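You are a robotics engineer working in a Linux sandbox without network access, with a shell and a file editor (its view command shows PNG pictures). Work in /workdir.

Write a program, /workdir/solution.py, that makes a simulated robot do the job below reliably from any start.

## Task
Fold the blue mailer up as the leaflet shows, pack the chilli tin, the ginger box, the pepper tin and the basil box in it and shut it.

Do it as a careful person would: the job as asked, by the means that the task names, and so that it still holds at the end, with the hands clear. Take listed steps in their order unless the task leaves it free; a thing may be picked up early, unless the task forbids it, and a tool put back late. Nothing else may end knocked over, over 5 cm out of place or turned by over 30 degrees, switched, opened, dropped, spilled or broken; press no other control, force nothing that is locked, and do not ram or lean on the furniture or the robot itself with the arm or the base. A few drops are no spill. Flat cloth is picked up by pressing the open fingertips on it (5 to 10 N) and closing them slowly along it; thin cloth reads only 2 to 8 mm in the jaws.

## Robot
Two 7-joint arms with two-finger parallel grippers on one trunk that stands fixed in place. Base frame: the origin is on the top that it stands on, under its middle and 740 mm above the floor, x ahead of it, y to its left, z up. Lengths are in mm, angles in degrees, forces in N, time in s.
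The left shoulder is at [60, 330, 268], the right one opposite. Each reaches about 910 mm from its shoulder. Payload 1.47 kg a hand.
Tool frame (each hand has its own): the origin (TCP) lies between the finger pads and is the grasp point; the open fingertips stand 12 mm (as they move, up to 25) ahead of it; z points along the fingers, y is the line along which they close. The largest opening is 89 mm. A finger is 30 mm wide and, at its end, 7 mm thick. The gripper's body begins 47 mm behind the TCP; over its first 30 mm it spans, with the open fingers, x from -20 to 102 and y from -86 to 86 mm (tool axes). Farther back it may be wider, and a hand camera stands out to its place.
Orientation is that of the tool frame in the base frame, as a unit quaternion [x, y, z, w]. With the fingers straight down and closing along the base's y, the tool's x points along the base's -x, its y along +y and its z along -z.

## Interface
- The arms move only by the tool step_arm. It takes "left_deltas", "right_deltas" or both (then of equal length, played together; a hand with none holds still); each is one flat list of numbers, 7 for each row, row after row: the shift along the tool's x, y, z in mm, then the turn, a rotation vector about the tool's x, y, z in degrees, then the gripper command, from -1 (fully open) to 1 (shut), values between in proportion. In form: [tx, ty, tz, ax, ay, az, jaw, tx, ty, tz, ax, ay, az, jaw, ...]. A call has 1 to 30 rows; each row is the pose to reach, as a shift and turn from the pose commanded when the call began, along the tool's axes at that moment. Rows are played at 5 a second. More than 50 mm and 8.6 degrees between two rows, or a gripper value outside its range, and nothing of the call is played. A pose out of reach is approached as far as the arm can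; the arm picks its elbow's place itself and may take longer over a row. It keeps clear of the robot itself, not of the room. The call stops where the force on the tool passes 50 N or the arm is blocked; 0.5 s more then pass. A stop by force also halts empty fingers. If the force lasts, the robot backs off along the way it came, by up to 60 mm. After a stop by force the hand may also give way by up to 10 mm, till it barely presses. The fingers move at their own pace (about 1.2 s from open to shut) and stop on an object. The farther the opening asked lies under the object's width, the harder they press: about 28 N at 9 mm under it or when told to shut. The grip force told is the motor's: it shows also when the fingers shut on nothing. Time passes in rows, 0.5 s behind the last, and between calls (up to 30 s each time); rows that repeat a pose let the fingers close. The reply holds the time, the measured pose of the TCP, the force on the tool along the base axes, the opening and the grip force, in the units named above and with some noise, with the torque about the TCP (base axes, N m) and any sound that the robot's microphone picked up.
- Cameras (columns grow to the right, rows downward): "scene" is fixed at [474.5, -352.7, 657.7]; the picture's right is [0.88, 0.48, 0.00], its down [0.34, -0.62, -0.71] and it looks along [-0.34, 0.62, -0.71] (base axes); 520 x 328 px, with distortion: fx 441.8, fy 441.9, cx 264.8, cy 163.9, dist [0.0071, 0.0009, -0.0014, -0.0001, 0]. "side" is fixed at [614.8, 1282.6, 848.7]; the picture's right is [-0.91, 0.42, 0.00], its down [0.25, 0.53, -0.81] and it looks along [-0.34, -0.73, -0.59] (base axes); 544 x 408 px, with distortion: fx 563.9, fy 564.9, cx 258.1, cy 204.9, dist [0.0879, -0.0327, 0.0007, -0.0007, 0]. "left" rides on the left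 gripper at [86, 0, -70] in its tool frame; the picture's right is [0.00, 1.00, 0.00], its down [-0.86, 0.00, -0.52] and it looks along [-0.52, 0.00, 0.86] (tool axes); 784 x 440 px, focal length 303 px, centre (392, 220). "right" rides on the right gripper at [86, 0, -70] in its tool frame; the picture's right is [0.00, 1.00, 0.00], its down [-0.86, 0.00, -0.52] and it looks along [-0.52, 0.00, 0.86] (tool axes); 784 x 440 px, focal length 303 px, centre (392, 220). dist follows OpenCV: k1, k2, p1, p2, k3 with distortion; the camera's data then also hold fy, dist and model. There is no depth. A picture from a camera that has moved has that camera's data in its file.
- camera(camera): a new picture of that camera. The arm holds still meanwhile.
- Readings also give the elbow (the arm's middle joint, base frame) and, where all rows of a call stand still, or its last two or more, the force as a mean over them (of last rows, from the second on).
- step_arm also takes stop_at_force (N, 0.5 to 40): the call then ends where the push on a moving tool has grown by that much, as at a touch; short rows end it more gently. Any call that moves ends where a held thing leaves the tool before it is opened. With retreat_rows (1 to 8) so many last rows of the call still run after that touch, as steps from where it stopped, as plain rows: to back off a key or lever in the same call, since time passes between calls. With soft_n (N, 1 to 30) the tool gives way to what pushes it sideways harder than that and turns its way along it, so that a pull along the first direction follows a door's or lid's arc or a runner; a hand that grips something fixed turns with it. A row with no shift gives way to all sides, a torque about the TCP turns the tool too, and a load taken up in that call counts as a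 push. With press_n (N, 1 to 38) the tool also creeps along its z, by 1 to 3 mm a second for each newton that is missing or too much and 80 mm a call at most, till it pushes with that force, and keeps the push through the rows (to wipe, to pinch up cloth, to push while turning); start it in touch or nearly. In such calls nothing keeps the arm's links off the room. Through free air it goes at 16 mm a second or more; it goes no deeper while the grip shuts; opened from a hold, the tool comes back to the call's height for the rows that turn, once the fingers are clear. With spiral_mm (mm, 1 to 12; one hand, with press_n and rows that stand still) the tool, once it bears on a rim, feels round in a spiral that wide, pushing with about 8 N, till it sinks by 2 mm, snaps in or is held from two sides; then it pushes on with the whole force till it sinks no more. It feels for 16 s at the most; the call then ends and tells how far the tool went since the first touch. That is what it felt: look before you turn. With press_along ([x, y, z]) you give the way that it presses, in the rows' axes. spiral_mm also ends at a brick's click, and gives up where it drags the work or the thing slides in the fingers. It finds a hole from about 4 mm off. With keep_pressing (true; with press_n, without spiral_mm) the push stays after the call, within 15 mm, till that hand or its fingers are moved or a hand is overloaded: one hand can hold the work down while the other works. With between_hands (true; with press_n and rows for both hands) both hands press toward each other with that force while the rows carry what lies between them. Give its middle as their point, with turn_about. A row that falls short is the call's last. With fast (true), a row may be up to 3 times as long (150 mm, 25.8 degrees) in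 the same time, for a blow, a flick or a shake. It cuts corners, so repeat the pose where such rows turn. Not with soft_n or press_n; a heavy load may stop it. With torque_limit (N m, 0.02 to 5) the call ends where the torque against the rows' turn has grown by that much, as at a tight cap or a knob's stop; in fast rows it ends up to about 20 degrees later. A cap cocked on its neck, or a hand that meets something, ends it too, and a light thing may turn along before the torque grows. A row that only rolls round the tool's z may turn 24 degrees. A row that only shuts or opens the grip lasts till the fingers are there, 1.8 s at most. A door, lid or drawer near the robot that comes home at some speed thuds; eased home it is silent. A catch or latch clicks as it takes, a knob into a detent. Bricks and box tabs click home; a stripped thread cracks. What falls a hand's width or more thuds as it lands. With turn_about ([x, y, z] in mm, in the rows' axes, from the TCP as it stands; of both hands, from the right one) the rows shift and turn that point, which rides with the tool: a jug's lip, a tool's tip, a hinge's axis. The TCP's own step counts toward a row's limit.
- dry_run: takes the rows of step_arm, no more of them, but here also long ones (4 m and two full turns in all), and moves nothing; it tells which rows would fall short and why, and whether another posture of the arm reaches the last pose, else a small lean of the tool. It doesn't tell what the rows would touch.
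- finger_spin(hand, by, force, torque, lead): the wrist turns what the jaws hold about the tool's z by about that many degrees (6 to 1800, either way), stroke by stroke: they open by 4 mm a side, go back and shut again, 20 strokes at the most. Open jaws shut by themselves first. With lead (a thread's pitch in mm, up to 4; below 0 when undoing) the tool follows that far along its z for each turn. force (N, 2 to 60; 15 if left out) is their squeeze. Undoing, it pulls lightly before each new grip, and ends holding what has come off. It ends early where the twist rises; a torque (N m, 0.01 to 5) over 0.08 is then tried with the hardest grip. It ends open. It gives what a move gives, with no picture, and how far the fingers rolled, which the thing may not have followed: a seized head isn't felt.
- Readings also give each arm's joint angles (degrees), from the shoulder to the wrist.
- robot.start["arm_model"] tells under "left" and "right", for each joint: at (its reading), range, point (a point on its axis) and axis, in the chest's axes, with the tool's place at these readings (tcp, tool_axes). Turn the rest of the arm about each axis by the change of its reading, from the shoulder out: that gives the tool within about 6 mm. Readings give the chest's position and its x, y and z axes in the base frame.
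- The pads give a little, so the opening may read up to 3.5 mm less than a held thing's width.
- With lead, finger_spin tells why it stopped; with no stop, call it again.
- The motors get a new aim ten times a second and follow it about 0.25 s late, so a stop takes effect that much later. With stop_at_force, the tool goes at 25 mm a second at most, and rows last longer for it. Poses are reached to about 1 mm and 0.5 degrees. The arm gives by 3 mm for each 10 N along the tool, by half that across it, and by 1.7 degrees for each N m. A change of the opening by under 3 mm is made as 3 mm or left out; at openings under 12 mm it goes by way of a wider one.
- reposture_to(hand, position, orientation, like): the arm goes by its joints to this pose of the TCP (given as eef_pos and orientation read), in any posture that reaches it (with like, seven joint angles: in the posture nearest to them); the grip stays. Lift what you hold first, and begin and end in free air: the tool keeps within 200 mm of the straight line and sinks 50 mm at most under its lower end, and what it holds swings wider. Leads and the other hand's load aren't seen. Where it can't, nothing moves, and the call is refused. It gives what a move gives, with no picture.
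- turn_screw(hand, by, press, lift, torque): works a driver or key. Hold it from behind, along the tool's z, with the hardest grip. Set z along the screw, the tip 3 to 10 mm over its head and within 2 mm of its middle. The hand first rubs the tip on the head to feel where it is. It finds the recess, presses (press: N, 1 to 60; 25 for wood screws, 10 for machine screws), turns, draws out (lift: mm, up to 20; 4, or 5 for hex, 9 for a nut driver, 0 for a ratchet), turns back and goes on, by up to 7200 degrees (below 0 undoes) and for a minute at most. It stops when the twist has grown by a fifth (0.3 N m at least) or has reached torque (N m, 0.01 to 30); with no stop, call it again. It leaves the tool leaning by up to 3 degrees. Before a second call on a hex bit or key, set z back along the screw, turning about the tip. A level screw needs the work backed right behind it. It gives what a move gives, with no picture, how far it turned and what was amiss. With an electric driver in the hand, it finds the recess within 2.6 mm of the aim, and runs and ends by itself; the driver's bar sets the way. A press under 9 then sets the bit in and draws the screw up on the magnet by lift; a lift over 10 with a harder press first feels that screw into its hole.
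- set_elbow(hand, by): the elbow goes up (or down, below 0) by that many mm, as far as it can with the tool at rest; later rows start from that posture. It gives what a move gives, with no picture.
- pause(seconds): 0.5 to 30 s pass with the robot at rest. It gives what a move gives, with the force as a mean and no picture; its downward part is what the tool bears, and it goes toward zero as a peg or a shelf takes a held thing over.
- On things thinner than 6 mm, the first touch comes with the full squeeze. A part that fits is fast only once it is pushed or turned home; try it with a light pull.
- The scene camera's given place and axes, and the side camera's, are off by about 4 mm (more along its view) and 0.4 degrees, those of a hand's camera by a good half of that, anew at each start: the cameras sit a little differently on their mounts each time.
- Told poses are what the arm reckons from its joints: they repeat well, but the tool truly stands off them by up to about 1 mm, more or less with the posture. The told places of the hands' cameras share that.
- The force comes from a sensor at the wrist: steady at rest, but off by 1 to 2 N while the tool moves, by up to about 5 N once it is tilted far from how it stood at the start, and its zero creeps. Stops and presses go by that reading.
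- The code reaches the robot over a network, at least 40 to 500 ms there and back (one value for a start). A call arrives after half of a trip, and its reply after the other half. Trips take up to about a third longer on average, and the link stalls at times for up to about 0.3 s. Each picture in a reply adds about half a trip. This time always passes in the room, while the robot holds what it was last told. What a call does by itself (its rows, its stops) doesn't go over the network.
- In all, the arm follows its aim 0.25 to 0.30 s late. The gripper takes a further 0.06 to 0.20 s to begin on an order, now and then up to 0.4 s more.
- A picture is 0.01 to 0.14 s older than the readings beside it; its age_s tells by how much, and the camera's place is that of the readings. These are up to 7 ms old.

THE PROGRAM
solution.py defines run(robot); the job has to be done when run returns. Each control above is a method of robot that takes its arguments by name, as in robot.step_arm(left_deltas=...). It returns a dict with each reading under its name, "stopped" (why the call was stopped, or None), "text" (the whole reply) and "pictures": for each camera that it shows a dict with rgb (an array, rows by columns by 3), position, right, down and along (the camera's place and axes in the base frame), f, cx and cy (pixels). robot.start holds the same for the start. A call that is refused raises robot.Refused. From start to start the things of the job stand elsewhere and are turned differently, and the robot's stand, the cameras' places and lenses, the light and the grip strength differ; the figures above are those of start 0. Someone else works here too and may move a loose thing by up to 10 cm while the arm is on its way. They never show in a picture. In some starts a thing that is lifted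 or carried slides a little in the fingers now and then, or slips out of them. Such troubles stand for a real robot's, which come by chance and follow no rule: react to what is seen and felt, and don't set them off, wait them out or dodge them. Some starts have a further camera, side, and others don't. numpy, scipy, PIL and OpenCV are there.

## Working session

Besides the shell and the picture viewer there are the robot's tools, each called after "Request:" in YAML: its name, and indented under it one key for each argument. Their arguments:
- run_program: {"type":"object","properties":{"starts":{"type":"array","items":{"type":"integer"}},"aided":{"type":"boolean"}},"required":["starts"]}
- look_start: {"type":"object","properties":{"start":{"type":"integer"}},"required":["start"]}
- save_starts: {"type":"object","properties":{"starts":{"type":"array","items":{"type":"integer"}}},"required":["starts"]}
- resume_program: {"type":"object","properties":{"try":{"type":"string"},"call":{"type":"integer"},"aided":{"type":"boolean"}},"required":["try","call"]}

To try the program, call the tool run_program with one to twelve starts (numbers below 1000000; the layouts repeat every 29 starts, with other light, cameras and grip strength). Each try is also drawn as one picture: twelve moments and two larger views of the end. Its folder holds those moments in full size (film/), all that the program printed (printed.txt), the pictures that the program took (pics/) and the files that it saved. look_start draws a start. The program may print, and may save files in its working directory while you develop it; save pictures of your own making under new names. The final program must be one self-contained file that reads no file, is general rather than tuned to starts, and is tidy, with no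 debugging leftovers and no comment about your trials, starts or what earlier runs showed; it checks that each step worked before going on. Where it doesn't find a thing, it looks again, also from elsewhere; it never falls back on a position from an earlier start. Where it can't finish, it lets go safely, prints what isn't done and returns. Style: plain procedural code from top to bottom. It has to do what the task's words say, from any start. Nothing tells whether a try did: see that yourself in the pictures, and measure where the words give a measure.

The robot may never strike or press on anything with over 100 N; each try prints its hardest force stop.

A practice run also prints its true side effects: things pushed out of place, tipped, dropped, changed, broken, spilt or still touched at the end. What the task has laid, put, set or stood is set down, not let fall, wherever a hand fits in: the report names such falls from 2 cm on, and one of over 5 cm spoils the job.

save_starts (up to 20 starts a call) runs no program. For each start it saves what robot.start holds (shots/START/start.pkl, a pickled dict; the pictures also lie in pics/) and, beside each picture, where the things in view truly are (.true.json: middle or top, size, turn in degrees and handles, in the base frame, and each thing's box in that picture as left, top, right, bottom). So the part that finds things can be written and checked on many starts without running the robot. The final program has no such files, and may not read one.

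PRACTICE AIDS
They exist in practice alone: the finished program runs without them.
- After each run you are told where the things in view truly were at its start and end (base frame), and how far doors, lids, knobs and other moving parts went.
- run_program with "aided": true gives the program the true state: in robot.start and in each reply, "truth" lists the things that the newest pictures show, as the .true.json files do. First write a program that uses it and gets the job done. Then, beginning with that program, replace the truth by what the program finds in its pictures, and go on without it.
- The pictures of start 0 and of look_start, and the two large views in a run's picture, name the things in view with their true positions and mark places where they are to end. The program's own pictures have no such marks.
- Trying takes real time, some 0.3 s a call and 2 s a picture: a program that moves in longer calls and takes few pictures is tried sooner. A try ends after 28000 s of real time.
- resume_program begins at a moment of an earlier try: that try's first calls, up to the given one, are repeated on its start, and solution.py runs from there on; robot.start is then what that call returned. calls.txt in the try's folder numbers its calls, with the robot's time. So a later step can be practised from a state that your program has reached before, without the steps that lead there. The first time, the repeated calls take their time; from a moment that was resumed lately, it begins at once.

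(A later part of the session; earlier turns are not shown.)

Request:
run_program:
  starts: [1,3,4,6,5,10,11,15,20,24,27,28]
  aided: true

```text
start 1: the program ran to its end; ended at 1015 s after 703 calls; force stops 0; side effects: none; picture: runs/067_start1/film.png
truly, at the start (base frame, mm): blue mailer middle [277.0, 184.0, 2.0], turned 96.0 degrees; chilli tin middle [239.0, 548.0, 15.0], turned 109.0 degrees; blue mailer inside top [273.0, 184.0, 3.0], turned 96.0 degrees; ginger box middle [164.0, 522.0, 15.0], turned 109.0 degrees; pepper tin middle [88.0, 496.0, 15.0], turned 109.0 degrees; basil box middle [12.0, 471.0, 15.0], turned 109.0 degrees; blue mailer left front ear middle [382.0, 68.0, 2.0], turned to -0.0 degrees (shut 90.0, open 0.0); blue mailer left wall top middle [296.0, 16.0, 2.0], turned to 0.0 degrees (shut 90.0, open 0.0); blue mailer left outer wall middle [292.0, 50.0, 2.0], turned to 0.0 degrees (shut 90.0, open 0.0); blue mailer left inner wall middle [299.0, -19.0, 2.0], turned to 0.0 degrees (shut 90.0, open 0.0); blue mailer front wall middle [369.0, 194.0, 2.0], turned to 0.0 degrees (shut 90.0, open 0.0); blue mailer left back ear middle [200.0, 48.0, 2.0], turned to 0.0 degrees (shut 90.0, open 0.0); green napkin middle [203.0, 836.0, 18.0], its own corners [[233.0, 820.0, 1.0], [243.0, 941.0, 10.0], [107.0, 831.0, 51.0], [133.0, 759.0, 1.0]], 30% lying open; blue checked towel middle [-76.0, 843.0, 16.0], its own corners [[58.0, 832.0, 1.0], [13.0, 906.0, 5.0], [-216.0, 831.0, 3.0], [-114.0, 706.0, 1.0]], 30% lying open; blue mailer right front ear middle [355.0, 321.0, 2.0], turned to -0.0 degrees (shut 90.0, open 0.0); blue mailer back wall middle [185.0, 174.0, 2.0], turned to -0.0 degrees (shut 90.0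, open 0.0)
truly, at the end (base frame, mm): blue mailer right wall top middle [361.0, -46.0, 65.0], turned to 81.3 degrees (shut 90.0, open 0.0); blue mailer right lid wing middle [354.0, -43.0, 39.0], turned to 89.1 degrees (shut 90.0, open 0.0); blue mailer right inner wall middle [357.0, -45.0, 35.0], turned to 98.0 degrees (shut 90.0, open 0.0); blue mailer right outer wall middle [364.0, -47.0, 33.0], turned to 89.6 degrees (shut 90.0, open 0.0); blue mailer back wall middle [292.0, 49.0, 33.0], turned to 91.0 degrees (shut 90.0, open 0.0); blue mailer right back ear middle [374.0, -15.0, 31.0], turned to 89.6 degrees (shut 90.0, open 0.0); blue mailer lid middle [269.0, -7.0, 62.0], turned to 91.2 degrees (shut 90.0, open 0.0); blue mailer front wall middle [244.0, -64.0, 33.0], turned to 89.4 degrees (shut 90.0, open 0.0); blue mailer tuck flap middle [246.0, -61.0, 32.0], turned to 88.4 degrees (shut 90.0, open 0.0); blue mailer left wall top middle [176.0, 32.0, 65.0], turned to 79.9 degrees (shut 90.0, open 0.0); blue mailer left inner wall middle [180.0, 31.0, 35.0], turned to 99.3 degrees (shut 90.0, open 0.0); blue mailer left outer wall middle [173.0, 34.0, 33.0], turned to 89.6 degrees (shut 90.0, open 0.0)
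truly, parts that move: blue mailer left front ear turns from 90 (shut) to 0 (open) degrees: -0 at the start, -16.2 to 149.8 on the way, 89.6 at the end; blue mailer left wall top turns from 90 (shut) to 0 (open) degrees: 0 at the start, -0.3 to 80 on the way, 79.9 at the end; blue mailer left outer wall turns from 90 (shut) to 0 (open) degrees: 0 at the start, -0.1 to 90.4 on the way, 89.6 at the end; blue mailer left inner wall turns from 90 (shut) to 0 (open) degrees: 0 at the start, 0 to 109.5 on the way, 99.3 at the end; blue mailer front wall turns from 90 (shut) to 0 (open) degrees: 0 at the start, -0.2 to 142.3 on the way, 89.4 at the end; blue mailer left back ear turns from 90 (shut) to 0 (open) degrees: 0 at the start, -4.1 to 141.7 on the way, 89.5 at the end; blue mailer right front ear turns from 90 (shut) to 0 (open) degrees: -0 at the start, -16.2 to 150 on the way, 89.6 at the end; blue mailer back wall turns from 90 (shut) to 0 (open) degrees: -0 at the start, -0 to 137.3 on the way, 91 at the end

start 3: the program ran to its end; ended at 1107 s after 661 calls; force stops 2, the hardest at 60 N; side effects: none; picture: runs/067_start3/film.png
truly, at the start (base frame, mm): blue mailer middle [258.0, 160.0, 2.0], turned 91.0 degrees; chilli tin middle [232.0, 535.0, 15.0], turned 63.0 degrees; blue mailer inside top [254.0, 160.0, 3.0], turned 91.0 degrees; ginger box middle [161.0, 572.0, 15.0], turned 63.0 degrees; pepper tin middle [89.0, 608.0, 15.0], turned 63.0 degrees; basil box middle [18.0, 644.0, 15.0], turned 63.0 degrees; blue mailer left front ear middle [351.0, 33.0, 2.0], turned to -0.0 degrees (shut 90.0, open 0.0); green napkin middle [203.0, 836.0, 18.0], its own corners [[233.0, 820.0, 1.0], [243.0, 941.0, 10.0], [107.0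, 831.0, 51.0], [133.0, 759.0, 1.0]], 30% lying open; white parts tray middle [125.0, 590.0, 6.0], turned 63.0 degrees; blue checked towel middle [-76.0, 843.0, 16.0], its own corners [[58.0, 832.0, 1.0], [13.0, 906.0, 5.0], [-216.0, 831.0, 3.0], [-114.0, 706.0, 1.0]], 30% lying open; blue mailer front wall middle [351.0, 161.0, 2.0], turned to 0.0 degrees (shut 90.0, open 0.0); blue mailer left outer wall middle [260.0, 25.0, 2.0], turned to 0.0 degrees (shut 90.0, open 0.0); blue mailer left wall top middle [260.0, -10.0, 2.0], turned to 0.0 degrees (shut 90.0, open 0.0); blue mailer left inner wall middle [260.0, -44.0, 2.0], turned to 0.0 degrees (shut 90.0, open 0.0); blue mailer left back ear middle [168.0, 31.0, 2.0], turned to 0.0 degrees (shut 90.0, open 0.0); blue mailer right front ear middle [349.0, 288.0, 2.0], turned to -0.0 degrees (shut 90.0, open 0.0)
truly, at the end (base frame, mm): blue mailer left wall top middle [334.0, 119.0, 65.0], turned to 80.8 degrees (shut 90.0, open 0.0); blue mailer right wall top middle [333.0, -81.0, 64.0], turned to 94.1 degrees (shut 90.0, open 0.0); blue mailer lid middle [334.0, 19.0, 62.0], turned to 91.3 degrees (shut 90.0, open 0.0); blue mailer left lid wing middle [335.0, 111.0, 39.0], turned to 89.1 degrees (shut 90.0, open 0.0); blue mailer right lid wing middle [333.0, -74.0, 39.0], turned to 88.0 degrees (shut 90.0, open 0.0); blue mailer left inner wall middle [334.0, 115.0, 35.0], turned to 98.5 degrees (shut 90.0, open 0.0); blue mailer left outer wall middle [334.0, 123.0, 33.0], turned to 89.6 degrees (shut 90.0, open 0.0); blue mailer right outer wall middle [333.0, -84.0, 33.0], turned to 89.6 degrees (shut 90.0, open 0.0); blue mailer right inner wall middle [333.0, -78.0, 33.0], turned to 86.3 degrees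 (shut 90.0, open 0.0); blue mailer back wall middle [395.0, 19.0, 33.0], turned to 90.9 degrees (shut 90.0, open 0.0); blue mailer tuck flap middle [275.0, 19.0, 32.0], turned to 88.3 degrees (shut 90.0, open 0.0); blue mailer front wall middle [272.0, 19.0, 33.0], turned to 89.4 degrees (shut 90.0, open 0.0)
truly, parts that move: blue mailer left front ear turns from 90 (shut) to 0 (open) degrees: -0 at the start, -13.3 to 150.2 on the way, 89.6 at the end; blue mailer front wall turns from 90 (shut) to 0 (open) degrees: 0 at the start, 0 to 141.2 on the way, 89.4 at the end; blue mailer left outer wall turns from 90 (shut) to 0 (open) degrees: 0 at the start, -0.7 to 90.4 on the way, 89.6 at the end; blue mailer left wall top turns from 90 (shut) to 0 (open) degrees: 0 at the start, 0 to 80.8 on the way, 80.8 at the end; blue mailer left inner wall turns from 90 (shut) to 0 (open) degrees: 0 at the start, 0 to 109.4 on the way, 98.5 at the end; blue mailer left back ear turns from 90 (shut) to 0 (open) degrees: 0 at the start, -1 to 141.4 on the way, 89.6 at the end; blue mailer right front ear turns from 90 (shut) to 0 (open) degrees: -0 at the start, -13.3 to 150.2 on the way, 89.5 at the end; blue mailer right outer wall turns from 90 (shut) to 0 (open) degrees: 0 at the start, 0 to 90.5 on the way, 89.6 at the end

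start 4: the program ran to its end; ended at 1095 s after 648 calls; force stops 1, the hardest at 50 N; side effects: none; picture: runs/067_start4/film.png
truly, at the start (base frame, mm): blue mailer middle [200.0, 175.0, 2.0], turned 76.0 degrees; chilli tin middle [85.0, 550.0, 15.0], turned -73.0 degrees; blue mailer inside top [196.0, 176.0, 3.0], turned 76.0 degrees; ginger box middle [162.0, 573.0, 15.0], turned -73.0 degrees; pepper tin middle [239.0, 596.0, 15.0], turned -73.0 degrees; basil box middle [315.0, 619.0, 15.0], turned -73.0 degrees; blue mailer front wall middle [290.0, 153.0, 2.0], turned to 0.0 degrees (shut 90.0, open 0.0); blue mailer left front ear middle [259.0, 29.0, 2.0], turned to -0.0 degrees (shut 90.0, open 0.0); green napkin middle [203.0, 836.0, 18.0], its own corners [[233.0, 820.0, 1.0], [243.0, 941.0, 10.0], [107.0, 831.0, 51.0], [133.0, 759.0, 1.0]], 30% lying open; blue checked towel middle [-76.0, 843.0, 16.0], its own corners [[58.0, 832.0, 1.0], [13.0, 906.0, 5.0], [-216.0, 831.0, 3.0], [-114.0, 706.0, 1.0]], 30% lying open; white parts tray middle [200.0, 585.0, 6.0], turned -73.0 degrees; blue mailer right front ear middle [319.0, 277.0, 2.0], turned to -0.0 degrees (shut 90.0, open 0.0); blue mailer left outer wall middle [168.0, 44.0, 2.0], turned to 0.0 degrees (shut 90.0, open 0.0); blue mailer left wall top middle [160.0, 10.0, 2.0], turned to 0.0 degrees (shut 90.0, open 0.0); blue mailer left inner wall middle [152.0, -24.0, 2.0], turned to 0.0 degrees (shut 90.0, open 0.0); blue mailer right outer wall middle [232.0, 306.0, 2.0], turned to 0.0 degrees (shut 90.0, open 0.0)
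truly, at the end (base frame, mm): blue mailer middle [261.0, 60.0, 2.0], turned -149.0 degrees; blue mailer left wall top middle [346.0, 111.0, 65.0], turned to 80.8 degrees (shut 90.0, open 0.0); blue mailer back wall middle [292.0, 7.0, 33.0], turned to 90.8 degrees (shut 90.0, open 0.0); blue mailer left outer wall middle [349.0, 113.0, 33.0], turned to 89.6 degrees (shut 90.0, open 0.0); blue mailer left lid wing middle [340.0, 107.0, 39.0], turned to 89.1 degrees (shut 90.0, open 0.0); blue mailer left inner wall middle [343.0, 109.0, 35.0], turned to 98.5 degrees (shut 90.0, open 0.0); blue mailer lid middle [261.0, 59.0, 62.0], turned to 91.4 degrees (shut 90.0, open 0.0); blue mailer right wall top middle [175.0, 8.0, 65.0], turned to 81.1 degrees (shut 90.0, open 0.0); blue mailer right lid wing middle [182.0, 11.0, 39.0], turned to 89.1 degrees (shut 90.0, open 0.0); blue mailer right inner wall middle [178.0, 10.0, 35.0], turned to 98.1 degrees (shut 90.0, open 0.0); blue mailer right outer wall middle [172.0, 6.0, 33.0], turned to 89.6 degrees (shut 90.0, open 0.0); blue mailer front wall middle [229.0, 112.0, 33.0], turned to 89.6 degrees (shut 90.0, open 0.0); blue mailer tuck flap middle [230.0, 110.0, 32.0], turned to 88.1 degrees (shut 90.0, open 0.0)
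truly, parts that move: blue mailer front wall turns from 90 (shut) to 0 (open) degrees: 0 at the start, 0 to 142.1 on the way, 89.6 at the end; blue mailer left front ear turns from 90 (shut) to 0 (open) degrees: -0 at the start, -15.6 to 151.2 on the way, 89.6 at the end; blue mailer right front ear turns from 90 (shut) to 0 (open) degrees: -0 at the start, -15.6 to 152.1 on the way, 89.5 at the end; blue mailer left outer wall turns from 90 (shut) to 0 (open) degrees: 0 at the start, -0.2 to 90.4 on the way, 89.6 at the end; blue mailer left wall top turns from 90 (shut) to 0 (open) degrees: 0 at the start, 0 to 80.8 on the way, 80.8 at the end; blue mailer left inner wall turns from 90 (shut) to 0 (open) degrees: 0 at the start, 0 to 108.2 on the way, 98.5 at the end; blue mailer right outer wall turns from 90 (shut) to 0 (open) degrees: 0 at the start, 0 to 90.4 on the way, 89.6 at the end; blue mailer right wall top turns from 90 (shut) to 0 (open) degrees: 0 at the start, -0.3 to 81.9 on the way, 81.1 at the end

start 6: the program ran to its end; ended at 1337 s after 817 calls; force stops 1, the hardest at 50 N; side effects: none; picture: runs/067_start6/film.png
truly, at the start (base frame, mm): blue mailer middle [177.0, 145.0, 2.0], turned 53.0 degrees; chilli tin middle [53.0, 531.0, 15.0], turned -97.0 degrees; blue mailer inside top [174.0, 147.0, 3.0], turned 53.0 degrees; ginger box middle [133.0, 521.0, 15.0], turned -97.0 degrees; pepper tin middle [212.0, 511.0, 15.0], turned -97.0 degrees; basil box middle [292.0, 501.0, 15.0], turned -97.0 degrees; green napkin middle [153.0, 786.0, 18.0], its own corners [[183.0, 770.0, 1.0], [193.0, 891.0, 10.0], [57.0, 781.0, 51.0], [83.0, 709.0, 1.0]], 30% lying open; blue checked towel middle [-126.0,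 793.0, 16.0], its own corners [[8.0, 782.0, 1.0], [-37.0, 856.0, 5.0], [-266.0, 781.0, 3.0], [-164.0, 656.0, 1.0]], 30% lying open; blue mailer front wall middle [251.0, 89.0, 2.0], turned to 0.0 degrees (shut 90.0, open 0.0); blue mailer right front ear middle [327.0, 191.0, 2.0], turned to -0.0 degrees (shut 90.0, open 0.0); white parts tray middle [172.0, 516.0, 6.0], turned -97.0 degrees; blue mailer right outer wall middle [258.0, 253.0, 2.0], turned to 0.0 degrees (shut 90.0, open 0.0); blue mailer left front ear middle [173.0, -12.0, 2.0], turned to -0.0 degrees (shut 90.0, open 0.0); blue mailer right wall top middle [280.0, 280.0, 2.0], turned to 0.0 degrees (shut 90.0, open 0.0); blue mailer right inner wall middle [300.0, 308.0, 2.0], turned to 0.0 degrees (shut 90.0, open 0.0); blue mailer left outer wall middle [95.0, 37.0, 2.0], turned to 0.0 degrees (shut 90.0, open 0.0)
truly, at the end (base frame, mm): blue mailer middle [218.0, -47.0, 2.0], turned -30.0 degrees; blue mailer right wall top middle [304.0, -98.0, 65.0], turned to 86.5 degrees (shut 90.0, open 0.0); blue mailer right lid wing middle [298.0, -93.0, 39.0], turned to 89.1 degrees (shut 90.0, open 0.0); blue mailer right outer wall middle [307.0, -99.0, 33.0], turned to 89.6 degrees (shut 90.0, open 0.0); blue mailer right inner wall middle [301.0, -96.0, 34.0], turned to 92.8 degrees (shut 90.0, open 0.0); blue mailer right back ear middle [321.0, -68.0, 31.0], turned to 89.6 degrees (shut 90.0, open 0.0); blue mailer lid middle [218.0, -47.0, 62.0], turned to 91.5 degrees (shut 90.0, open 0.0); blue mailer back wall middle [248.0, 6.0, 33.0], turned to 90.7 degrees (shut 90.0, open 0.0); blue mailer tuck flap middle [188.0, -98.0, 32.0], turned to 88.1 degrees (shut 90.0, open 0.0); blue mailer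 front wall middle [187.0, -101.0, 33.0], turned to 89.7 degrees (shut 90.0, open 0.0); blue mailer left wall top middle [131.0, 3.0, 65.0], turned to 81.2 degrees (shut 90.0, open 0.0); blue mailer left inner wall middle [134.0, 1.0, 35.0], turned to 98.1 degrees (shut 90.0, open 0.0); blue mailer left outer wall middle [128.0, 4.0, 33.0], turned to 89.6 degrees (shut 90.0, open 0.0)
truly, parts that move: blue mailer front wall turns from 90 (shut) to 0 (open) degrees: 0 at the start, -0.2 to 141.8 on the way, 89.7 at the end; blue mailer right front ear turns from 90 (shut) to 0 (open) degrees: -0 at the start, -14.5 to 149.4 on the way, 89.5 at the end; blue mailer right outer wall turns from 90 (shut) to 0 (open) degrees: 0 at the start, -0.9 to 90.4 on the way, 89.6 at the end; blue mailer left front ear turns from 90 (shut) to 0 (open) degrees: -0 at the start, -14.5 to 151.5 on the way, 89.5 at the end; blue mailer right wall top turns from 90 (shut) to 0 (open) degrees: 0 at the start, -0.3 to 87.7 on the way, 86.5 at the end; blue mailer right inner wall turns from 90 (shut) to 0 (open) degrees: 0 at the start, 0 to 111.7 on the way, 92.8 at the end; blue mailer left outer wall turns from 90 (shut) to 0 (open) degrees: 0 at the start, -0.8 to 90.4 on the way, 89.6 at the end; blue mailer right back ear turns from 90 (shut) to 0 (open) degrees: 0 at the start, -4.2 to 143.5 on the way, 89.6 at the end

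start 5: the program ran to its end; ended at 1107 s after 783 calls; force stops 0; side effects: none; picture: runs/067_start5/film.png
truly, at the start (base frame, mm): blue mailer middle [229.0, 147.0, 2.0], turned 108.0 degrees; chilli tin middle [225.0, 520.0, 15.0], turned 89.0 degrees; blue mailer inside top [225.0, 146.0, 3.0], turned 108.0 degrees; ginger box middle [145.0, 522.0, 15.0], turned 89.0 degrees; pepper tin middle [65.0, 524.0, 15.0], turned 89.0 degrees; basil box middle [-15.0, 526.0, 15.0], turned 89.0 degrees; green napkin middle [153.0, 786.0, 18.0], its own corners [[183.0, 770.0, 1.0], [193.0, 891.0, 10.0], [57.0, 781.0, 51.0], [83.0, 709.0, 1.0]], 30% lying open; blue mailer left front ear middle [355.0, 53.0, 2.0], turned to -0.0 degrees (shut 90.0, open 0.0); blue mailer left wall top middle [281.0, -15.0, 2.0], turned to 0.0 degrees (shut 90.0, open 0.0); blue mailer left outer wall middle [270.0, 18.0, 2.0], turned to 0.0 degrees (shut 90.0, open 0.0); blue mailer left inner wall middle [291.0, -48.0, 2.0], turned to 0.0 degrees (shut 90.0, open 0.0); blue mailer front wall middle [318.0, 175.0, 2.0], turned to 0.0 degrees (shut 90.0, open 0.0); blue checked towel middle [-126.0, 793.0, 16.0], its own corners [[8.0, 782.0, 1.0], [-37.0, 856.0, 5.0], [-266.0, 781.0, 3.0], [-164.0, 656.0, 1.0]], 30% lying open; white parts tray middle [105.0, 523.0, 6.0], turned 89.0 degrees; blue mailer left back ear middle [181.0, -2.0, 2.0], turned to 0.0 degrees (shut 90.0, open 0.0); blue mailer back wall middle [141.0, 119.0, 2.0], turned to -0.0 degrees (shut 90.0, open 0.0)
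truly, at the end (base frame, mm): blue mailer back wall middle [256.0, -7.0, 33.0], turned to 90.8 degrees (shut 90.0, open 0.0); blue mailer left wall top middle [319.0, 92.0, 65.0], turned to 82.4 degrees (shut 90.0, open 0.0); blue mailer left back ear middle [334.0, 62.0, 31.0], turned to 89.6 degrees (shut 90.0, open 0.0); blue mailer lid middle [229.0, 48.0, 62.0], turned to 91.4 degrees (shut 90.0, open 0.0); blue mailer left outer wall middle [322.0, 93.0, 33.0], turned to 89.6 degrees (shut 90.0, open 0.0); blue mailer left lid wing middle [313.0, 88.0, 39.0], turned to 89.1 degrees (shut 90.0, open 0.0); blue mailer left inner wall middle [316.0, 90.0, 34.0], turned to 96.9 degrees (shut 90.0, open 0.0); blue mailer right wall top middle [139.0, 5.0, 65.0], turned to 89.2 degrees (shut 90.0, open 0.0); blue mailer right inner wall middle [142.0, 6.0, 34.0], turned to 90.1 degrees (shut 90.0, open 0.0); blue mailer right outer wall middle [136.0, 3.0, 33.0], turned to 89.6 degrees (shut 90.0, open 0.0); blue mailer tuck flap middle [204.0, 101.0, 32.0], turned to 88.1 degrees (shut 90.0, open 0.0); blue mailer front wall middle [202.0, 104.0, 33.0], turned to 89.6 degrees (shut 90.0, open 0.0)
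truly, parts that move: blue mailer left front ear turns from 90 (shut) to 0 (open) degrees: -0 at the start, -14 to 151.9 on the way, 89.5 at the end; blue mailer left wall top turns from 90 (shut) to 0 (open) degrees: 0 at the start, -0.3 to 82.7 on the way, 82.4 at the end; blue mailer left outer wall turns from 90 (shut) to 0 (open) degrees: 0 at the start, -0.3 to 90.4 on the way, 89.6 at the end; blue mailer left inner wall turns from 90 (shut) to 0 (open) degrees: 0 at the start, 0 to 111.5 on the way, 96.9 at the end; blue mailer front wall turns from 90 (shut) to 0 (open) degrees: 0 at the start, 0 to 141.6 on the way, 89.6 at the end; blue mailer left back ear turns from 90 (shut) to 0 (open) degrees: 0 at the start, -4.1 to 143.4 on the way, 89.6 at the end; blue mailer back wall turns from 90 (shut) to 0 (open) degrees: -0 at the start, -0 to 137.3 on the way, 90.8 at the end; blue mailer right front ear turns from 90 (shut) to 0 (open) degrees: -0 at the start, -14 to 150.6 on the way, 89.6 at the end

start 10: the program ran to its end; ended at 1085 s after 802 calls; force stops 0; side effects: none; picture: runs/067_start10/film.png
truly, at the start (base frame, mm): blue mailer middle [260.0, 200.0, 2.0], turned 110.0 degrees; chilli tin middle [296.0, 573.0, 15.0], turned 102.0 degrees; blue mailer inside top [256.0, 199.0, 3.0], turned 110.0 degrees; ginger box middle [218.0, 557.0, 15.0], turned 102.0 degrees; pepper tin middle [140.0, 540.0, 15.0], turned 102.0 degrees; basil box middle [62.0, 523.0, 15.0], turned 102.0 degrees; blue mailer left front ear middle [389.0, 112.0, 2.0], turned to -0.0 degrees (shut 90.0, open 0.0); blue mailer left inner wall middle [330.0, 8.0, 2.0], turned to 0.0 degrees (shut 90.0, open 0.0); blue mailer left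 wall top middle [318.0, 41.0, 2.0], turned to 0.0 degrees (shut 90.0, open 0.0); blue mailer left outer wall middle [306.0, 73.0, 2.0], turned to 0.0 degrees (shut 90.0, open 0.0); green napkin middle [153.0, 886.0, 18.0], its own corners [[183.0, 870.0, 1.0], [193.0, 991.0, 10.0], [57.0, 881.0, 51.0], [83.0, 809.0, 1.0]], 30% lying open; blue mailer front wall middle [347.0, 232.0, 2.0], turned to 0.0 degrees (shut 90.0, open 0.0); white parts tray middle [179.0, 548.0, 6.0], turned 102.0 degrees; blue mailer left back ear middle [217.0, 49.0, 2.0], turned to 0.0 degrees (shut 90.0, open 0.0); blue checked towel middle [-126.0, 893.0, 16.0], its own corners [[8.0, 882.0, 1.0], [-37.0, 956.0, 5.0], [-266.0, 881.0, 3.0], [-164.0, 756.0, 1.0]], 30% lying open
truly, at the end (base frame, mm): blue mailer right wall top middle [140.0, 68.0, 65.0], turned to 80.8 degrees (shut 90.0, open 0.0); blue mailer left wall top middle [340.0, 55.0, 65.0], turned to 80.0 degrees (shut 90.0, open 0.0); blue mailer lid middle [240.0, 61.0, 62.0], turned to 91.2 degrees (shut 90.0, open 0.0); blue mailer right lid wing middle [148.0, 67.0, 39.0], turned to 89.1 degrees (shut 90.0, open 0.0); blue mailer right inner wall middle [144.0, 68.0, 35.0], turned to 98.5 degrees (shut 90.0, open 0.0); blue mailer left lid wing middle [333.0, 55.0, 39.0], turned to 89.1 degrees (shut 90.0, open 0.0); blue mailer right outer wall middle [137.0, 68.0, 33.0], turned to 89.6 degrees (shut 90.0, open 0.0); blue mailer left inner wall middle [337.0, 55.0, 35.0], turned to 99.2 degrees (shut 90.0, open 0.0); blue mailer left outer wall middle [344.0, 55.0, 33.0], turned to 89.6 degrees (shut 90.0, open 0.0); blue mailer back wall middle [236.0, 1.0, 33.0], turned to 91.0 degrees (shut 90.0, open 0.0);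 blue mailer tuck flap middle [244.0, 120.0, 32.0], turned to 88.4 degrees (shut 90.0, open 0.0); blue mailer front wall middle [244.0, 123.0, 33.0], turned to 89.4 degrees (shut 90.0, open 0.0)
truly, parts that move: blue mailer left front ear turns from 90 (shut) to 0 (open) degrees: -0 at the start, -11.7 to 148.9 on the way, 89.6 at the end; blue mailer left inner wall turns from 90 (shut) to 0 (open) degrees: 0 at the start, 0 to 112.6 on the way, 99.2 at the end; blue mailer left wall top turns from 90 (shut) to 0 (open) degrees: 0 at the start, -0.3 to 80.6 on the way, 80 at the end; blue mailer left outer wall turns from 90 (shut) to 0 (open) degrees: 0 at the start, -0.1 to 90.4 on the way, 89.6 at the end; blue mailer front wall turns from 90 (shut) to 0 (open) degrees: 0 at the start, 0 to 140.5 on the way, 89.4 at the end; blue mailer left back ear turns from 90 (shut) to 0 (open) degrees: 0 at the start, -4.1 to 143.4 on the way, 89.6 at the end; blue mailer back wall turns from 90 (shut) to 0 (open) degrees: -0 at the start, -0 to 92.2 on the way, 91 at the end; blue mailer right front ear turns from 90 (shut) to 0 (open) degrees: -0 at the start, -11.7 to 150.2 on the way, 89.6 at the end

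start 11: the program ran to its end; ended at 333 s after 180 calls; force stops 0; side effects: none; picture: runs/067_start11/film.png
truly, at the start (base frame, mm): blue mailer middle [111.0, -209.0, 2.0], turned -46.0 degrees; chilli tin middle [291.0, -513.0, 15.0], turned -57.0 degrees; blue mailer inside top [114.0, -206.0, 3.0], turned -46.0 degrees; ginger box middle [358.0, -469.0, 15.0], turned -57.0 degrees; pepper tin middle [425.0, -425.0, 15.0], turned -57.0 degrees; basil box middle [492.0, -382.0, 15.0], turned -57.0 degrees; white parts tray middle [391.0, -447.0, 6.0], turned -57.0 degrees; blue mailer right inner wall middle [253.0, -356.0, 2.0], turned to 0.0 degrees (shut 90.0, open 0.0); blue mailer right wall top middle [229.0, -331.0, 2.0], turned to 0.0 degrees (shut 90.0, open 0.0); mailer leaflet middle [442.0, 63.0, 133.0], turned -52.0 degrees; blue mailer right outer wall middle [205.0, -306.0, 2.0], turned to 0.0 degrees (shut 90.0, open 0.0); blue mailer right front ear middle [134.0, -364.0, 2.0], turned to -0.0 degrees (shut 90.0, open 0.0); blue mailer right back ear middle [265.0, -237.0, 2.0], turned to 0.0 degrees (shut 90.0, open 0.0); blue mailer tuck flap middle [307.0, -20.0, 2.0], turned to -0.0 degrees (shut 90.0, open 0.0); blue mailer right lid wing middle [324.0, -163.0, 2.0], turned to 0.0 degrees (shut 90.0, open 0.0); blue mailer lid middle [244.0, -81.0, 2.0], turned to -0.0 degrees (shut 90.0, open 0.0)
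truly, at the end (base frame, mm): blue mailer middle [108.0, -176.0, 2.0], turned 21.0 degrees; chilli tin middle [291.0, -513.0, 15.0], turned -57.0 degrees; blue mailer inside top [107.0, -172.0, 3.0], turned 21.0 degrees; ginger box middle [358.0, -469.0, 15.0], turned -57.0 degrees; pepper tin middle [425.0, -425.0, 15.0], turned -57.0 degrees; basil box middle [492.0, -382.0, 15.0], turned -57.0 degrees; mailer leaflet middle [454.0, 100.0, 133.0], turned -60.0 degrees; blue mailer tuck flap middle [12.0, 79.0, 2.0], turned to -0.0 degrees (shut 90.0, open 0.0); blue mailer right lid wing middle [151.0, 38.0, 2.0], turned to 0.1 degrees (shut 90.0, open 0.0); blue mailer lid middle [43.0, -3.0, 2.0], turned to 0.0 degrees (shut 90.0, open 0.0); blue mailer right back ear middle [195.0, -45.0, 2.0], turned to 0.0 degrees (shut 90.0, open 0.0); blue mailer back wall middle [75.0, -89.0, 2.0], turned to 0.0 degrees (shut 90.0, open 0.0); blue mailer left lid wing middle [-65.0, -43.0, 2.0], turned to 0.0 degrees (shut 90.0, open 0.0); blue mailer right outer wall middle [234.0, -128.0, 2.0], turned to 0.0 degrees (shut 90.0, open 0.0); blue mailer left back ear middle [-43.0, -135.0, 2.0], turned to 0.0 degrees (shut 90.0, open 0.0); blue mailer right wall top middle [267.0, -116.0, 2.0], turned to -0.0 degrees (shut 90.0, open 0.0)
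truly, parts that move: blue mailer right inner wall turns from 90 (shut) to 0 (open) degrees: 0 at the start, 0 to 0.1 on the way, 0 at the end; blue mailer right wall top turns from 90 (shut) to 0 (open) degrees: 0 at the start, -0.1 to 0 on the way, -0 at the end; blue mailer right outer wall turns from 90 (shut) to 0 (open) degrees: 0 at the start, 0 to 0 on the way, 0 at the end; blue mailer right front ear turns from 90 (shut) to 0 (open) degrees: -0 at the start, -0 to -0 on the way, 0 at the end; blue mailer right back ear turns from 90 (shut) to 0 (open) degrees: 0 at the start, 0 to 0 on the way, 0 at the end; blue mailer tuck flap turns from 90 (shut) to 0 (open) degrees: -0 at the start, -0 to -0 on the way, -0 at the end; blue mailer right lid wing turns from 90 (shut) to 0 (open) degrees: 0 at the start, 0 to 0.1 on the way, 0.1 at the end; blue mailer lid turns from 90 (shut) to 0 (open) degrees: -0 at the start, -0 to -0 on the way, 0 at the end

start 15: the program ran to its end; ended at 1159 s after 675 calls; force stops 0; side effects: none; picture: runs/067_start15/film.png
truly, at the start (base frame, mm): blue mailer middle [226.0, -252.0, 2.0], turned 83.0 degrees; chilli tin middle [42.0, 168.0, 15.0], turned -91.0 degrees; blue mailer inside top [222.0, -252.0, 3.0], turned 83.0 degrees; ginger box middle [122.0, 167.0, 15.0], turned -91.0 degrees; pepper tin middle [202.0, 165.0, 15.0], turned -91.0 degrees; basil box middle [282.0, 164.0, 15.0], turned -91.0 degrees; blue mailer front wall middle [318.0, -264.0, 2.0], turned to 0.0 degrees (shut 90.0, open 0.0); blue mailer right front ear middle [333.0, -137.0, 2.0], turned to -0.0 degrees (shut 90.0, open 0.0); blue mailer left front ear middle [301.0, -390.0, 2.0], turned to -0.0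 degrees (shut 90.0, open 0.0); blue mailer right outer wall middle [243.0, -118.0, 2.0], turned to 0.0 degrees (shut 90.0, open 0.0); blue mailer right wall top middle [247.0, -84.0, 2.0], turned to 0.0 degrees (shut 90.0, open 0.0); blue mailer right inner wall middle [252.0, -50.0, 2.0], turned to 0.0 degrees (shut 90.0, open 0.0); blue mailer left outer wall middle [209.0, -386.0, 2.0], turned to 0.0 degrees (shut 90.0, open 0.0); white parts tray middle [162.0, 166.0, 6.0], turned -91.0 degrees; blue mailer left wall top middle [204.0, -421.0, 2.0], turned to 0.0 degrees (shut 90.0, open 0.0); blue mailer back wall middle [133.0, -240.0, 2.0], turned to -0.0 degrees (shut 90.0, open 0.0)
truly, at the end (base frame, mm): blue mailer middle [235.0, -59.0, 2.0], turned 76.0 degrees; chilli tin middle [42.0, 168.0, 15.0], turned -91.0 degrees; blue mailer inside top [231.0, -58.0, 3.0], turned 76.0 degrees; ginger box middle [122.0, 167.0, 15.0], turned -91.0 degrees; pepper tin middle [202.0, 165.0, 15.0], turned -91.0 degrees; basil box middle [282.0, 164.0, 15.0], turned -91.0 degrees; blue mailer right lid wing middle [205.0, 67.0, 125.0], turned to -0.5 degrees (shut 90.0, open 0.0); blue mailer tuck flap middle [181.0, -46.0, 212.0], turned to 0.8 degrees (shut 90.0, open 0.0); blue mailer lid middle [177.0, -44.0, 124.0], turned to 3.1 degrees (shut 90.0, open 0.0); green napkin middle [153.0, 486.0, 18.0], its own corners [[183.0, 470.0, 1.0], [193.0, 591.0, 10.0], [57.0, 481.0, 51.0], [83.0, 409.0, 1.0]], 30% lying open; white parts tray middle [162.0, 166.0, 6.0], turned -91.0 degrees; blue mailer right wall top middle [259.0, 38.0, 65.0], turned to 80.1 degrees (shut 90.0, open 0.0); blue mailer right outer wall middle [260.0, 41.0, 33.0], turned to 89.6 degrees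 (shut 90.0, open 0.0); blue mailer back wall middle [175.0, -44.0, 33.0], turned to 89.4 degrees (shut 90.0, open 0.0); blue mailer left lid wing middle [148.0, -156.0, 125.0], turned to -1.2 degrees (shut 90.0, open 0.0); blue mailer front wall middle [294.0, -74.0, 33.0], turned to 90.2 degrees (shut 90.0, open 0.0)
truly, parts that move: blue mailer front wall turns from 90 (shut) to 0 (open) degrees: 0 at the start, -0.2 to 141.4 on the way, 90.2 at the end; blue mailer right front ear turns from 90 (shut) to 0 (open) degrees: -0 at the start, -13.6 to 154 on the way, 89.6 at the end; blue mailer left front ear turns from 90 (shut) to 0 (open) degrees: -0 at the start, -13.6 to 150.4 on the way, 89.5 at the end; blue mailer right outer wall turns from 90 (shut) to 0 (open) degrees: 0 at the start, 0 to 90.5 on the way, 89.6 at the end; blue mailer right wall top turns from 90 (shut) to 0 (open) degrees: 0 at the start, -0.3 to 80.4 on the way, 80.1 at the end; blue mailer right inner wall turns from 90 (shut) to 0 (open) degrees: 0 at the start, 0 to 122.6 on the way, 99.1 at the end; blue mailer left outer wall turns from 90 (shut) to 0 (open) degrees: 0 at the start, 0 to 90.4 on the way, 89.6 at the end; blue mailer left wall top turns from 90 (shut) to 0 (open) degrees: 0 at the start, -0.3 to 92.4 on the way, 91.1 at the end

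start 20: the program ran to its end; ended at 163 s after 69 calls; force stops 0; side effects: none; picture: runs/067_start20/film.png
truly, at the start (base frame, mm): blue mailer middle [153.0, -122.0, 2.0], turned 12.0 degrees; chilli tin middle [482.0, 87.0, 15.0], turned 28.0 degrees; blue mailer inside top [152.0, -118.0, 3.0], turned 12.0 degrees; ginger box middle [444.0, 158.0, 15.0], turned 28.0 degrees; pepper tin middle [407.0, 228.0, 15.0], turned 28.0 degrees; basil box middle [369.0, 299.0, 15.0], turned 28.0 degrees; white parts tray middle [426.0, 193.0, 6.0], turned 28.0 degrees; blue mailer right inner wall middle [352.0, -80.0, 2.0], turned to 0.0 degrees (shut 90.0, open 0.0); blue mailer right wall top middle [319.0, -87.0, 2.0], turned to 0.0 degrees (shut 90.0, open 0.0); blue mailer right outer wall middle [285.0, -94.0, 2.0], turned to 0.0 degrees (shut 90.0, open 0.0); blue mailer right front ear middle [296.0, -186.0, 2.0], turned to -0.0 degrees (shut 90.0, open 0.0); blue mailer right back ear middle [258.0, -6.0, 2.0], turned to 0.0 degrees (shut 90.0, open 0.0); green napkin middle [593.0, 377.0, 18.0], its own corners [[603.0, 344.0, 1.0], [696.0, 423.0, 10.0], [522.0, 441.0, 51.0], [489.0, 373.0, 1.0]], 30% lying open; blue mailer right lid wing middle [227.0, 83.0, 2.0], turned to 0.0 degrees (shut 90.0, open 0.0); blue mailer front wall middle [172.0, -213.0, 2.0], turned to 0.0 degrees (shut 90.0, open 0.0); blue mailer back wall middle [133.0, -31.0, 2.0], turned to -0.0 degrees (shut 90.0, open 0.0)
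truly, at the end (base frame, mm): blue mailer middle [153.0, -122.0, 2.0], turned 12.0 degrees; chilli tin middle [482.0, 87.0, 15.0], turned 28.0 degrees; blue mailer inside top [152.0, -118.0, 3.0], turned 12.0 degrees; ginger box middle [444.0, 158.0, 15.0], turned 28.0 degrees; pepper tin middle [407.0, 228.0, 15.0], turned 28.0 degrees; basil box middle [369.0, 299.0, 15.0], turned 28.0 degrees; blue mailer tuck flap middle [96.0, 144.0, 2.0], turned to -0.0 degrees (shut 90.0, open 0.0); blue mailer right lid wing middle [227.0, 83.0, 2.0], turned to 0.0 degrees (shut 90.0, open 0.0); blue mailer lid middle [114.0, 58.0, 2.0], turned to -0.0 degrees (shut 90.0, open 0.0); blue mailer left lid wing middle [1.0, 35.0, 2.0], turned to 0.0 degrees (shut 90.0, open 0.0); blue mailer right back ear middle [258.0, -6.0, 2.0], turned to 0.0 degrees (shut 90.0, open 0.0); blue mailer back wall middle [133.0, -31.0, 2.0], turned to -0.0 degrees (shut 90.0, open 0.0); blue checked towel middle [400.0, 580.0, 16.0], its own corners [[488.0, 477.0, 1.0], [508.0, 561.0, 5.0], [294.0, 670.0, 3.0], [277.0, 510.0, 1.0]], 30% lying open; white parts tray middle [426.0, 193.0, 6.0], turned 28.0 degrees; blue mailer left back ear middle [9.0, -59.0, 2.0], turned to 0.0 degrees (shut 90.0, open 0.0); blue mailer right outer wall middle [285.0, -94.0, 2.0], turned to 0.0 degrees (shut 90.0, open 0.0)
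truly, parts that move: blue mailer right inner wall turns from 90 (shut) to 0 (open) degrees: 0 at the start, 0 to 0 on the way, 0 at the end; blue mailer right wall top turns from 90 (shut) to 0 (open) degrees: 0 at the start, 0 to 0 on the way, 0 at the end; blue mailer right outer wall turns from 90 (shut) to 0 (open) degrees: 0 at the start, 0 to 0 on the way, 0 at the end; blue mailer right front ear turns from 90 (shut) to 0 (open) degrees: -0 at the start, -0 to -0 on the way, -0 at the end; blue mailer right back ear turns from 90 (shut) to 0 (open) degrees: 0 at the start, 0 to 0 on the way, 0 at the end; blue mailer right lid wing turns from 90 (shut) to 0 (open) degrees: 0 at the start, 0 to 0 on the way, 0 at the end; blue mailer front wall turns from 90 (shut) to 0 (open) degrees: 0 at the start, 0 to 0 on the way, 0 at the end; blue mailer back wall turns from 90 (shut) to 0 (open) degrees: -0 at the start, -0 to -0 on the way, -0 at the end

start 24: the program ran to its end; ended at 1028 s after 695 calls; force stops 0; side effects: none; picture: runs/067_start24/film.png
truly, at the start (base frame, mm): blue mailer middle [230.0, -156.0, 2.0], turned 80.0 degrees; chilli tin middle [353.0, 206.0, 15.0], turned 91.0 degrees; blue mailer inside top [226.0, -155.0, 3.0], turned 80.0 degrees; ginger box middle [273.0, 205.0, 15.0], turned 91.0 degrees; pepper tin middle [193.0, 204.0, 15.0], turned 91.0 degrees; basil box middle [113.0, 202.0, 15.0], turned 91.0 degrees; blue mailer right front ear middle [344.0, -47.0, 2.0], turned to -0.0 degrees (shut 90.0, open 0.0); blue mailer front wall middle [322.0, -173.0, 2.0], turned to 0.0 degrees (shut 90.0, open 0.0); blue mailer right outer wall middle [255.0, -23.0, 2.0], turned to 0.0 degrees (shut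 90.0, open 0.0); blue mailer right wall top middle [261.0, 11.0, 2.0], turned to 0.0 degrees (shut 90.0, open 0.0); blue mailer right inner wall middle [267.0, 45.0, 2.0], turned to 0.0 degrees (shut 90.0, open 0.0); blue mailer right back ear middle [163.0, -14.0, 2.0], turned to 0.0 degrees (shut 90.0, open 0.0); white parts tray middle [233.0, 204.0, 6.0], turned 91.0 degrees; blue mailer left front ear middle [297.0, -298.0, 2.0], turned to -0.0 degrees (shut 90.0, open 0.0); blue mailer back wall middle [139.0, -139.0, 2.0], turned to -0.0 degrees (shut 90.0, open 0.0); blue mailer left outer wall middle [206.0, -289.0, 2.0], turned to 0.0 degrees (shut 90.0, open 0.0)
truly, at the end (base frame, mm): blue mailer right wall top middle [323.0, -89.0, 65.0], turned to 80.4 degrees (shut 90.0, open 0.0); blue mailer right lid wing middle [317.0, -85.0, 39.0], turned to 89.1 degrees (shut 90.0, open 0.0); blue mailer right outer wall middle [326.0, -91.0, 33.0], turned to 89.6 degrees (shut 90.0, open 0.0); blue mailer right inner wall middle [320.0, -87.0, 35.0], turned to 98.9 degrees (shut 90.0, open 0.0); blue mailer right back ear middle [339.0, -59.0, 31.0], turned to 89.6 degrees (shut 90.0, open 0.0); blue mailer lid middle [235.0, -41.0, 62.0], turned to 91.4 degrees (shut 90.0, open 0.0); blue mailer back wall middle [264.0, 12.0, 33.0], turned to 90.8 degrees (shut 90.0, open 0.0); blue mailer front wall middle [206.0, -96.0, 33.0], turned to 89.6 degrees (shut 90.0, open 0.0); white parts tray middle [233.0, 204.0, 6.0], turned 91.0 degrees; blue mailer left wall top middle [147.0, 6.0, 65.0], turned to 85.6 degrees (shut 90.0, open 0.0); blue mailer left inner wall middle [150.0, 4.0, 34.0], turned to 93.8 degrees (shut 90.0, open 0.0); blue mailer left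 outer wall middle [144.0, 8.0, 33.0], turned to 89.6 degrees (shut 90.0, open 0.0)
truly, parts that move: blue mailer right front ear turns from 90 (shut) to 0 (open) degrees: -0 at the start, -12.3 to 152.5 on the way, 89.6 at the end; blue mailer front wall turns from 90 (shut) to 0 (open) degrees: 0 at the start, 0 to 140.8 on the way, 89.6 at the end; blue mailer right outer wall turns from 90 (shut) to 0 (open) degrees: 0 at the start, -0.3 to 90.4 on the way, 89.6 at the end; blue mailer right wall top turns from 90 (shut) to 0 (open) degrees: 0 at the start, 0 to 82.2 on the way, 80.4 at the end; blue mailer right inner wall turns from 90 (shut) to 0 (open) degrees: 0 at the start, 0 to 109.6 on the way, 98.9 at the end; blue mailer right back ear turns from 90 (shut) to 0 (open) degrees: 0 at the start, -1 to 143.7 on the way, 89.6 at the end; blue mailer left front ear turns from 90 (shut) to 0 (open) degrees: -0 at the start, -12.3 to 150.7 on the way, 89.5 at the end; blue mailer back wall turns from 90 (shut) to 0 (open) degrees: -0 at the start, -0 to 92.2 on the way, 90.8 at the end

start 27: the program ran to its end; ended at 769 s after 418 calls; force stops 0; side effects: none; picture: runs/067_start27/film.png
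truly, at the start (base frame, mm): blue mailer middle [498.0, -298.0, 2.0], turned 112.0 degrees; chilli tin middle [272.0, 52.0, 15.0], turned 147.0 degrees; blue mailer inside top [494.0, -299.0, 3.0], turned 112.0 degrees; ginger box middle [228.0, -15.0, 15.0], turned 147.0 degrees; pepper tin middle [184.0, -82.0, 15.0], turned 147.0 degrees; basil box middle [140.0, -148.0, 15.0], turned 147.0 degrees; blue mailer left back ear middle [459.0, -450.0, 2.0], turned to 0.0 degrees (shut 90.0, open 0.0); blue mailer left lid wing middle [368.0, -473.0, 2.0], turned to 0.0 degrees (shut 90.0, open 0.0); blue mailer back wall middle [411.0, -332.0, 2.0], turned to -0.0 degrees (shut 90.0, open 0.0); blue mailer lid middle [326.0, -366.0, 2.0], turned to -0.0 degrees (shut 90.0, open 0.0); blue mailer left outer wall middle [547.0, -423.0, 2.0], turned to 0.0 degrees (shut 90.0, open 0.0); blue mailer left wall top middle [560.0, -456.0, 2.0], turned to 0.0 degrees (shut 90.0, open 0.0); blue mailer left inner wall middle [573.0, -488.0, 2.0], turned to 0.0 degrees (shut 90.0, open 0.0); blue mailer tuck flap middle [244.0, -398.0, 2.0], turned to -0.0 degrees (shut 90.0, open 0.0); blue mailer right lid wing middle [283.0, -259.0, 2.0], turned to 0.0 degrees (shut 90.0, open 0.0); blue mailer right back ear middle [365.0, -213.0, 2.0], turned to 0.0 degrees (shut 90.0, open 0.0)
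truly, at the end (base frame, mm): blue mailer middle [416.0, -153.0, 2.0], turned 92.0 degrees; chilli tin middle [382.0, -103.0, 14.0], turned 94.0 degrees; blue mailer inside top [412.0, -153.0, 3.0], turned 92.0 degrees; ginger box middle [228.0, -15.0, 15.0], turned 147.0 degrees; pepper tin middle [184.0, -82.0, 15.0], turned 147.0 degrees; basil box middle [140.0, -148.0, 15.0], turned 147.0 degrees; blue mailer right lid wing middle [348.0, -40.0, 125.0], turned to -0.4 degrees (shut 90.0, open 0.0); blue mailer left wall top middle [420.0, -253.0, 65.0], turned to 80.8 degrees (shut 90.0, open 0.0); blue mailer left lid wing middle [355.0, -271.0, 125.0], turned to -1.3 degrees (shut 90.0, open 0.0); blue mailer left front ear middle [454.0, -252.0, 32.0], turned to 89.6 degrees (shut 90.0, open 0.0); blue mailer right wall top middle [413.0, -53.0, 65.0], turned to 80.4 degrees (shut 90.0, open 0.0); blue mailer left outer wall middle [420.0, -257.0, 33.0], turned to 89.6 degrees (shut 90.0, open 0.0); blue mailer left inner wall middle [419.0, -250.0, 35.0], turned to 98.5 degrees (shut 90.0, open 0.0); blue mailer right back ear middle [379.0, -54.0, 32.0], turned to 89.5 degrees (shut 90.0, open 0.0); blue mailer right outer wall middle [413.0, -50.0, 33.0], turned to 89.6 degrees (shut 90.0, open 0.0); blue mailer left back ear middle [385.0, -254.0, 32.0], turned to 89.5 degrees (shut 90.0, open 0.0)
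truly, parts that move: blue mailer left back ear turns from 90 (shut) to 0 (open) degrees: 0 at the start, -4.2 to 141.6 on the way, 89.5 at the end; blue mailer left lid wing turns from 90 (shut) to 0 (open) degrees: 0 at the start, -2 to 0.4 on the way, -1.3 at the end; blue mailer back wall turns from 90 (shut) to 0 (open) degrees: -0 at the start, -0 to 92.2 on the way, 89.2 at the end; blue mailer lid turns from 90 (shut) to 0 (open) degrees: -0 at the start, -8.3 to 14.5 on the way, -1.5 at the end; blue mailer left outer wall turns from 90 (shut) to 0 (open) degrees: 0 at the start, 0 to 90.4 on the way, 89.6 at the end; blue mailer left wall top turns from 90 (shut) to 0 (open) degrees: 0 at the start, -0.3 to 80.9 on the way, 80.8 at the end; blue mailer left inner wall turns from 90 (shut) to 0 (open) degrees: 0 at the start, 0 to 111.6 on the way, 98.5 at the end; blue mailer tuck flap turns from 90 (shut) to 0 (open) degrees: -0 at the start, -0 to 2 on the way, 1 at the end

start 28: the program ran to its end; ended at 517 s after 260 calls; force stops 1, the hardest at 50 N; side effects: none; picture: runs/067_start28/film.png
truly, at the start (base frame, mm): blue mailer middle [149.0, -129.0, 2.0], turned -75.0 degrees; chilli tin middle [161.0, -551.0, 15.0], turned -69.0 degrees; blue mailer inside top [152.0, -128.0, 3.0], turned -75.0 degrees; ginger box middle [235.0, -522.0, 15.0], turned -69.0 degrees; pepper tin middle [310.0, -493.0, 15.0], turned -69.0 degrees; basil box middle [384.0, -463.0, 15.0], turned -69.0 degrees; mailer leaflet middle [543.0, -30.0, 133.0], turned -69.0 degrees; blue mailer tuck flap middle [412.0, -60.0, 2.0], turned to -0.0 degrees (shut 90.0, open 0.0); blue mailer lid middle [327.0, -83.0, 2.0], turned to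 -0.0 degrees (shut 90.0, open 0.0); blue mailer right lid wing middle [357.0, -194.0, 2.0], turned to 0.0 degrees (shut 90.0, open 0.0); blue mailer left lid wing middle [299.0, 29.0, 2.0], turned to 0.0 degrees (shut 90.0, open 0.0); green napkin middle [148.0, -786.0, 18.0], its own corners [[117.0, -770.0, 1.0], [107.0, -891.0, 10.0], [243.0, -781.0, 51.0], [218.0, -709.0, 1.0]], 30% lying open; blue mailer back wall middle [239.0, -106.0, 2.0], turned to -0.0 degrees (shut 90.0, open 0.0); blue mailer right back ear middle [270.0, -229.0, 2.0], turned to 0.0 degrees (shut 90.0, open 0.0); blue mailer left back ear middle [205.0, 17.0, 2.0], turned to 0.0 degrees (shut 90.0, open 0.0); blue mailer right outer wall middle [183.0, -260.0, 2.0], turned to 0.0 degrees (shut 90.0, open 0.0)
truly, at the end (base frame, mm): blue mailer middle [192.0, 229.0, 2.0], turned 86.0 degrees; chilli tin middle [161.0, -551.0, 15.0], turned -69.0 degrees; blue mailer inside top [188.0, 229.0, 3.0], turned 86.0 degrees; ginger box middle [235.0, -522.0, 15.0], turned -69.0 degrees; pepper tin middle [310.0, -493.0, 15.0], turned -69.0 degrees; basil box middle [384.0, -463.0, 15.0], turned -69.0 degrees; blue mailer left outer wall middle [184.0, 94.0, 2.0], turned to 0.1 degrees (shut 90.0, open 0.0); blue mailer left wall top middle [182.0, 59.0, 2.0], turned to -0.0 degrees (shut 90.0, open 0.0); blue mailer left front ear middle [276.0, 96.0, 2.0], turned to 0.0 degrees (shut 90.0, open 0.0); blue mailer left back ear middle [93.0, 107.0, 2.0], turned to 0.1 degrees (shut 90.0, open 0.0); blue mailer front wall middle [285.0, 223.0, 2.0], turned to 1.1 degrees (shut 90.0, open 0.0); blue mailer back wall middle [99.0, 235.0, 2.0], turned to 0.0 degrees (shut 90.0, open 0.0); blue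 mailer left inner wall middle [180.0, 25.0, 2.0], turned to -0.0 degrees (shut 90.0, open 0.0); blue mailer left lid wing middle [0.0, 125.0, 2.0], turned to 0.0 degrees (shut 90.0, open 0.0); blue mailer lid middle [8.0, 240.0, 2.0], turned to -0.0 degrees (shut 90.0, open 0.0); blue mailer right front ear middle [292.0, 350.0, 2.0], turned to 0.1 degrees (shut 90.0, open 0.0)
truly, parts that move: blue mailer tuck flap turns from 90 (shut) to 0 (open) degrees: -0 at the start, -0 to -0 on the way, -0 at the end; blue mailer lid turns from 90 (shut) to 0 (open) degrees: -0 at the start, -0 to -0 on the way, -0 at the end; blue mailer right lid wing turns from 90 (shut) to 0 (open) degrees: 0 at the start, 0 to 0 on the way, 0 at the end; blue mailer left lid wing turns from 90 (shut) to 0 (open) degrees: 0 at the start, 0 to 0 on the way, 0 at the end; blue mailer back wall turns from 90 (shut) to 0 (open) degrees: -0 at the start, -0 to -0 on the way, 0 at the end; blue mailer right back ear turns from 90 (shut) to 0 (open) degrees: 0 at the start, 0 to 0 on the way, 0 at the end; blue mailer left back ear turns from 90 (shut) to 0 (open) degrees: 0 at the start, 0 to 0.1 on the way, 0.1 at the end; blue mailer right outer wall turns from 90 (shut) to 0 (open) degrees: 0 at the start, 0 to 0.2 on the way, 0.2 at the end
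```

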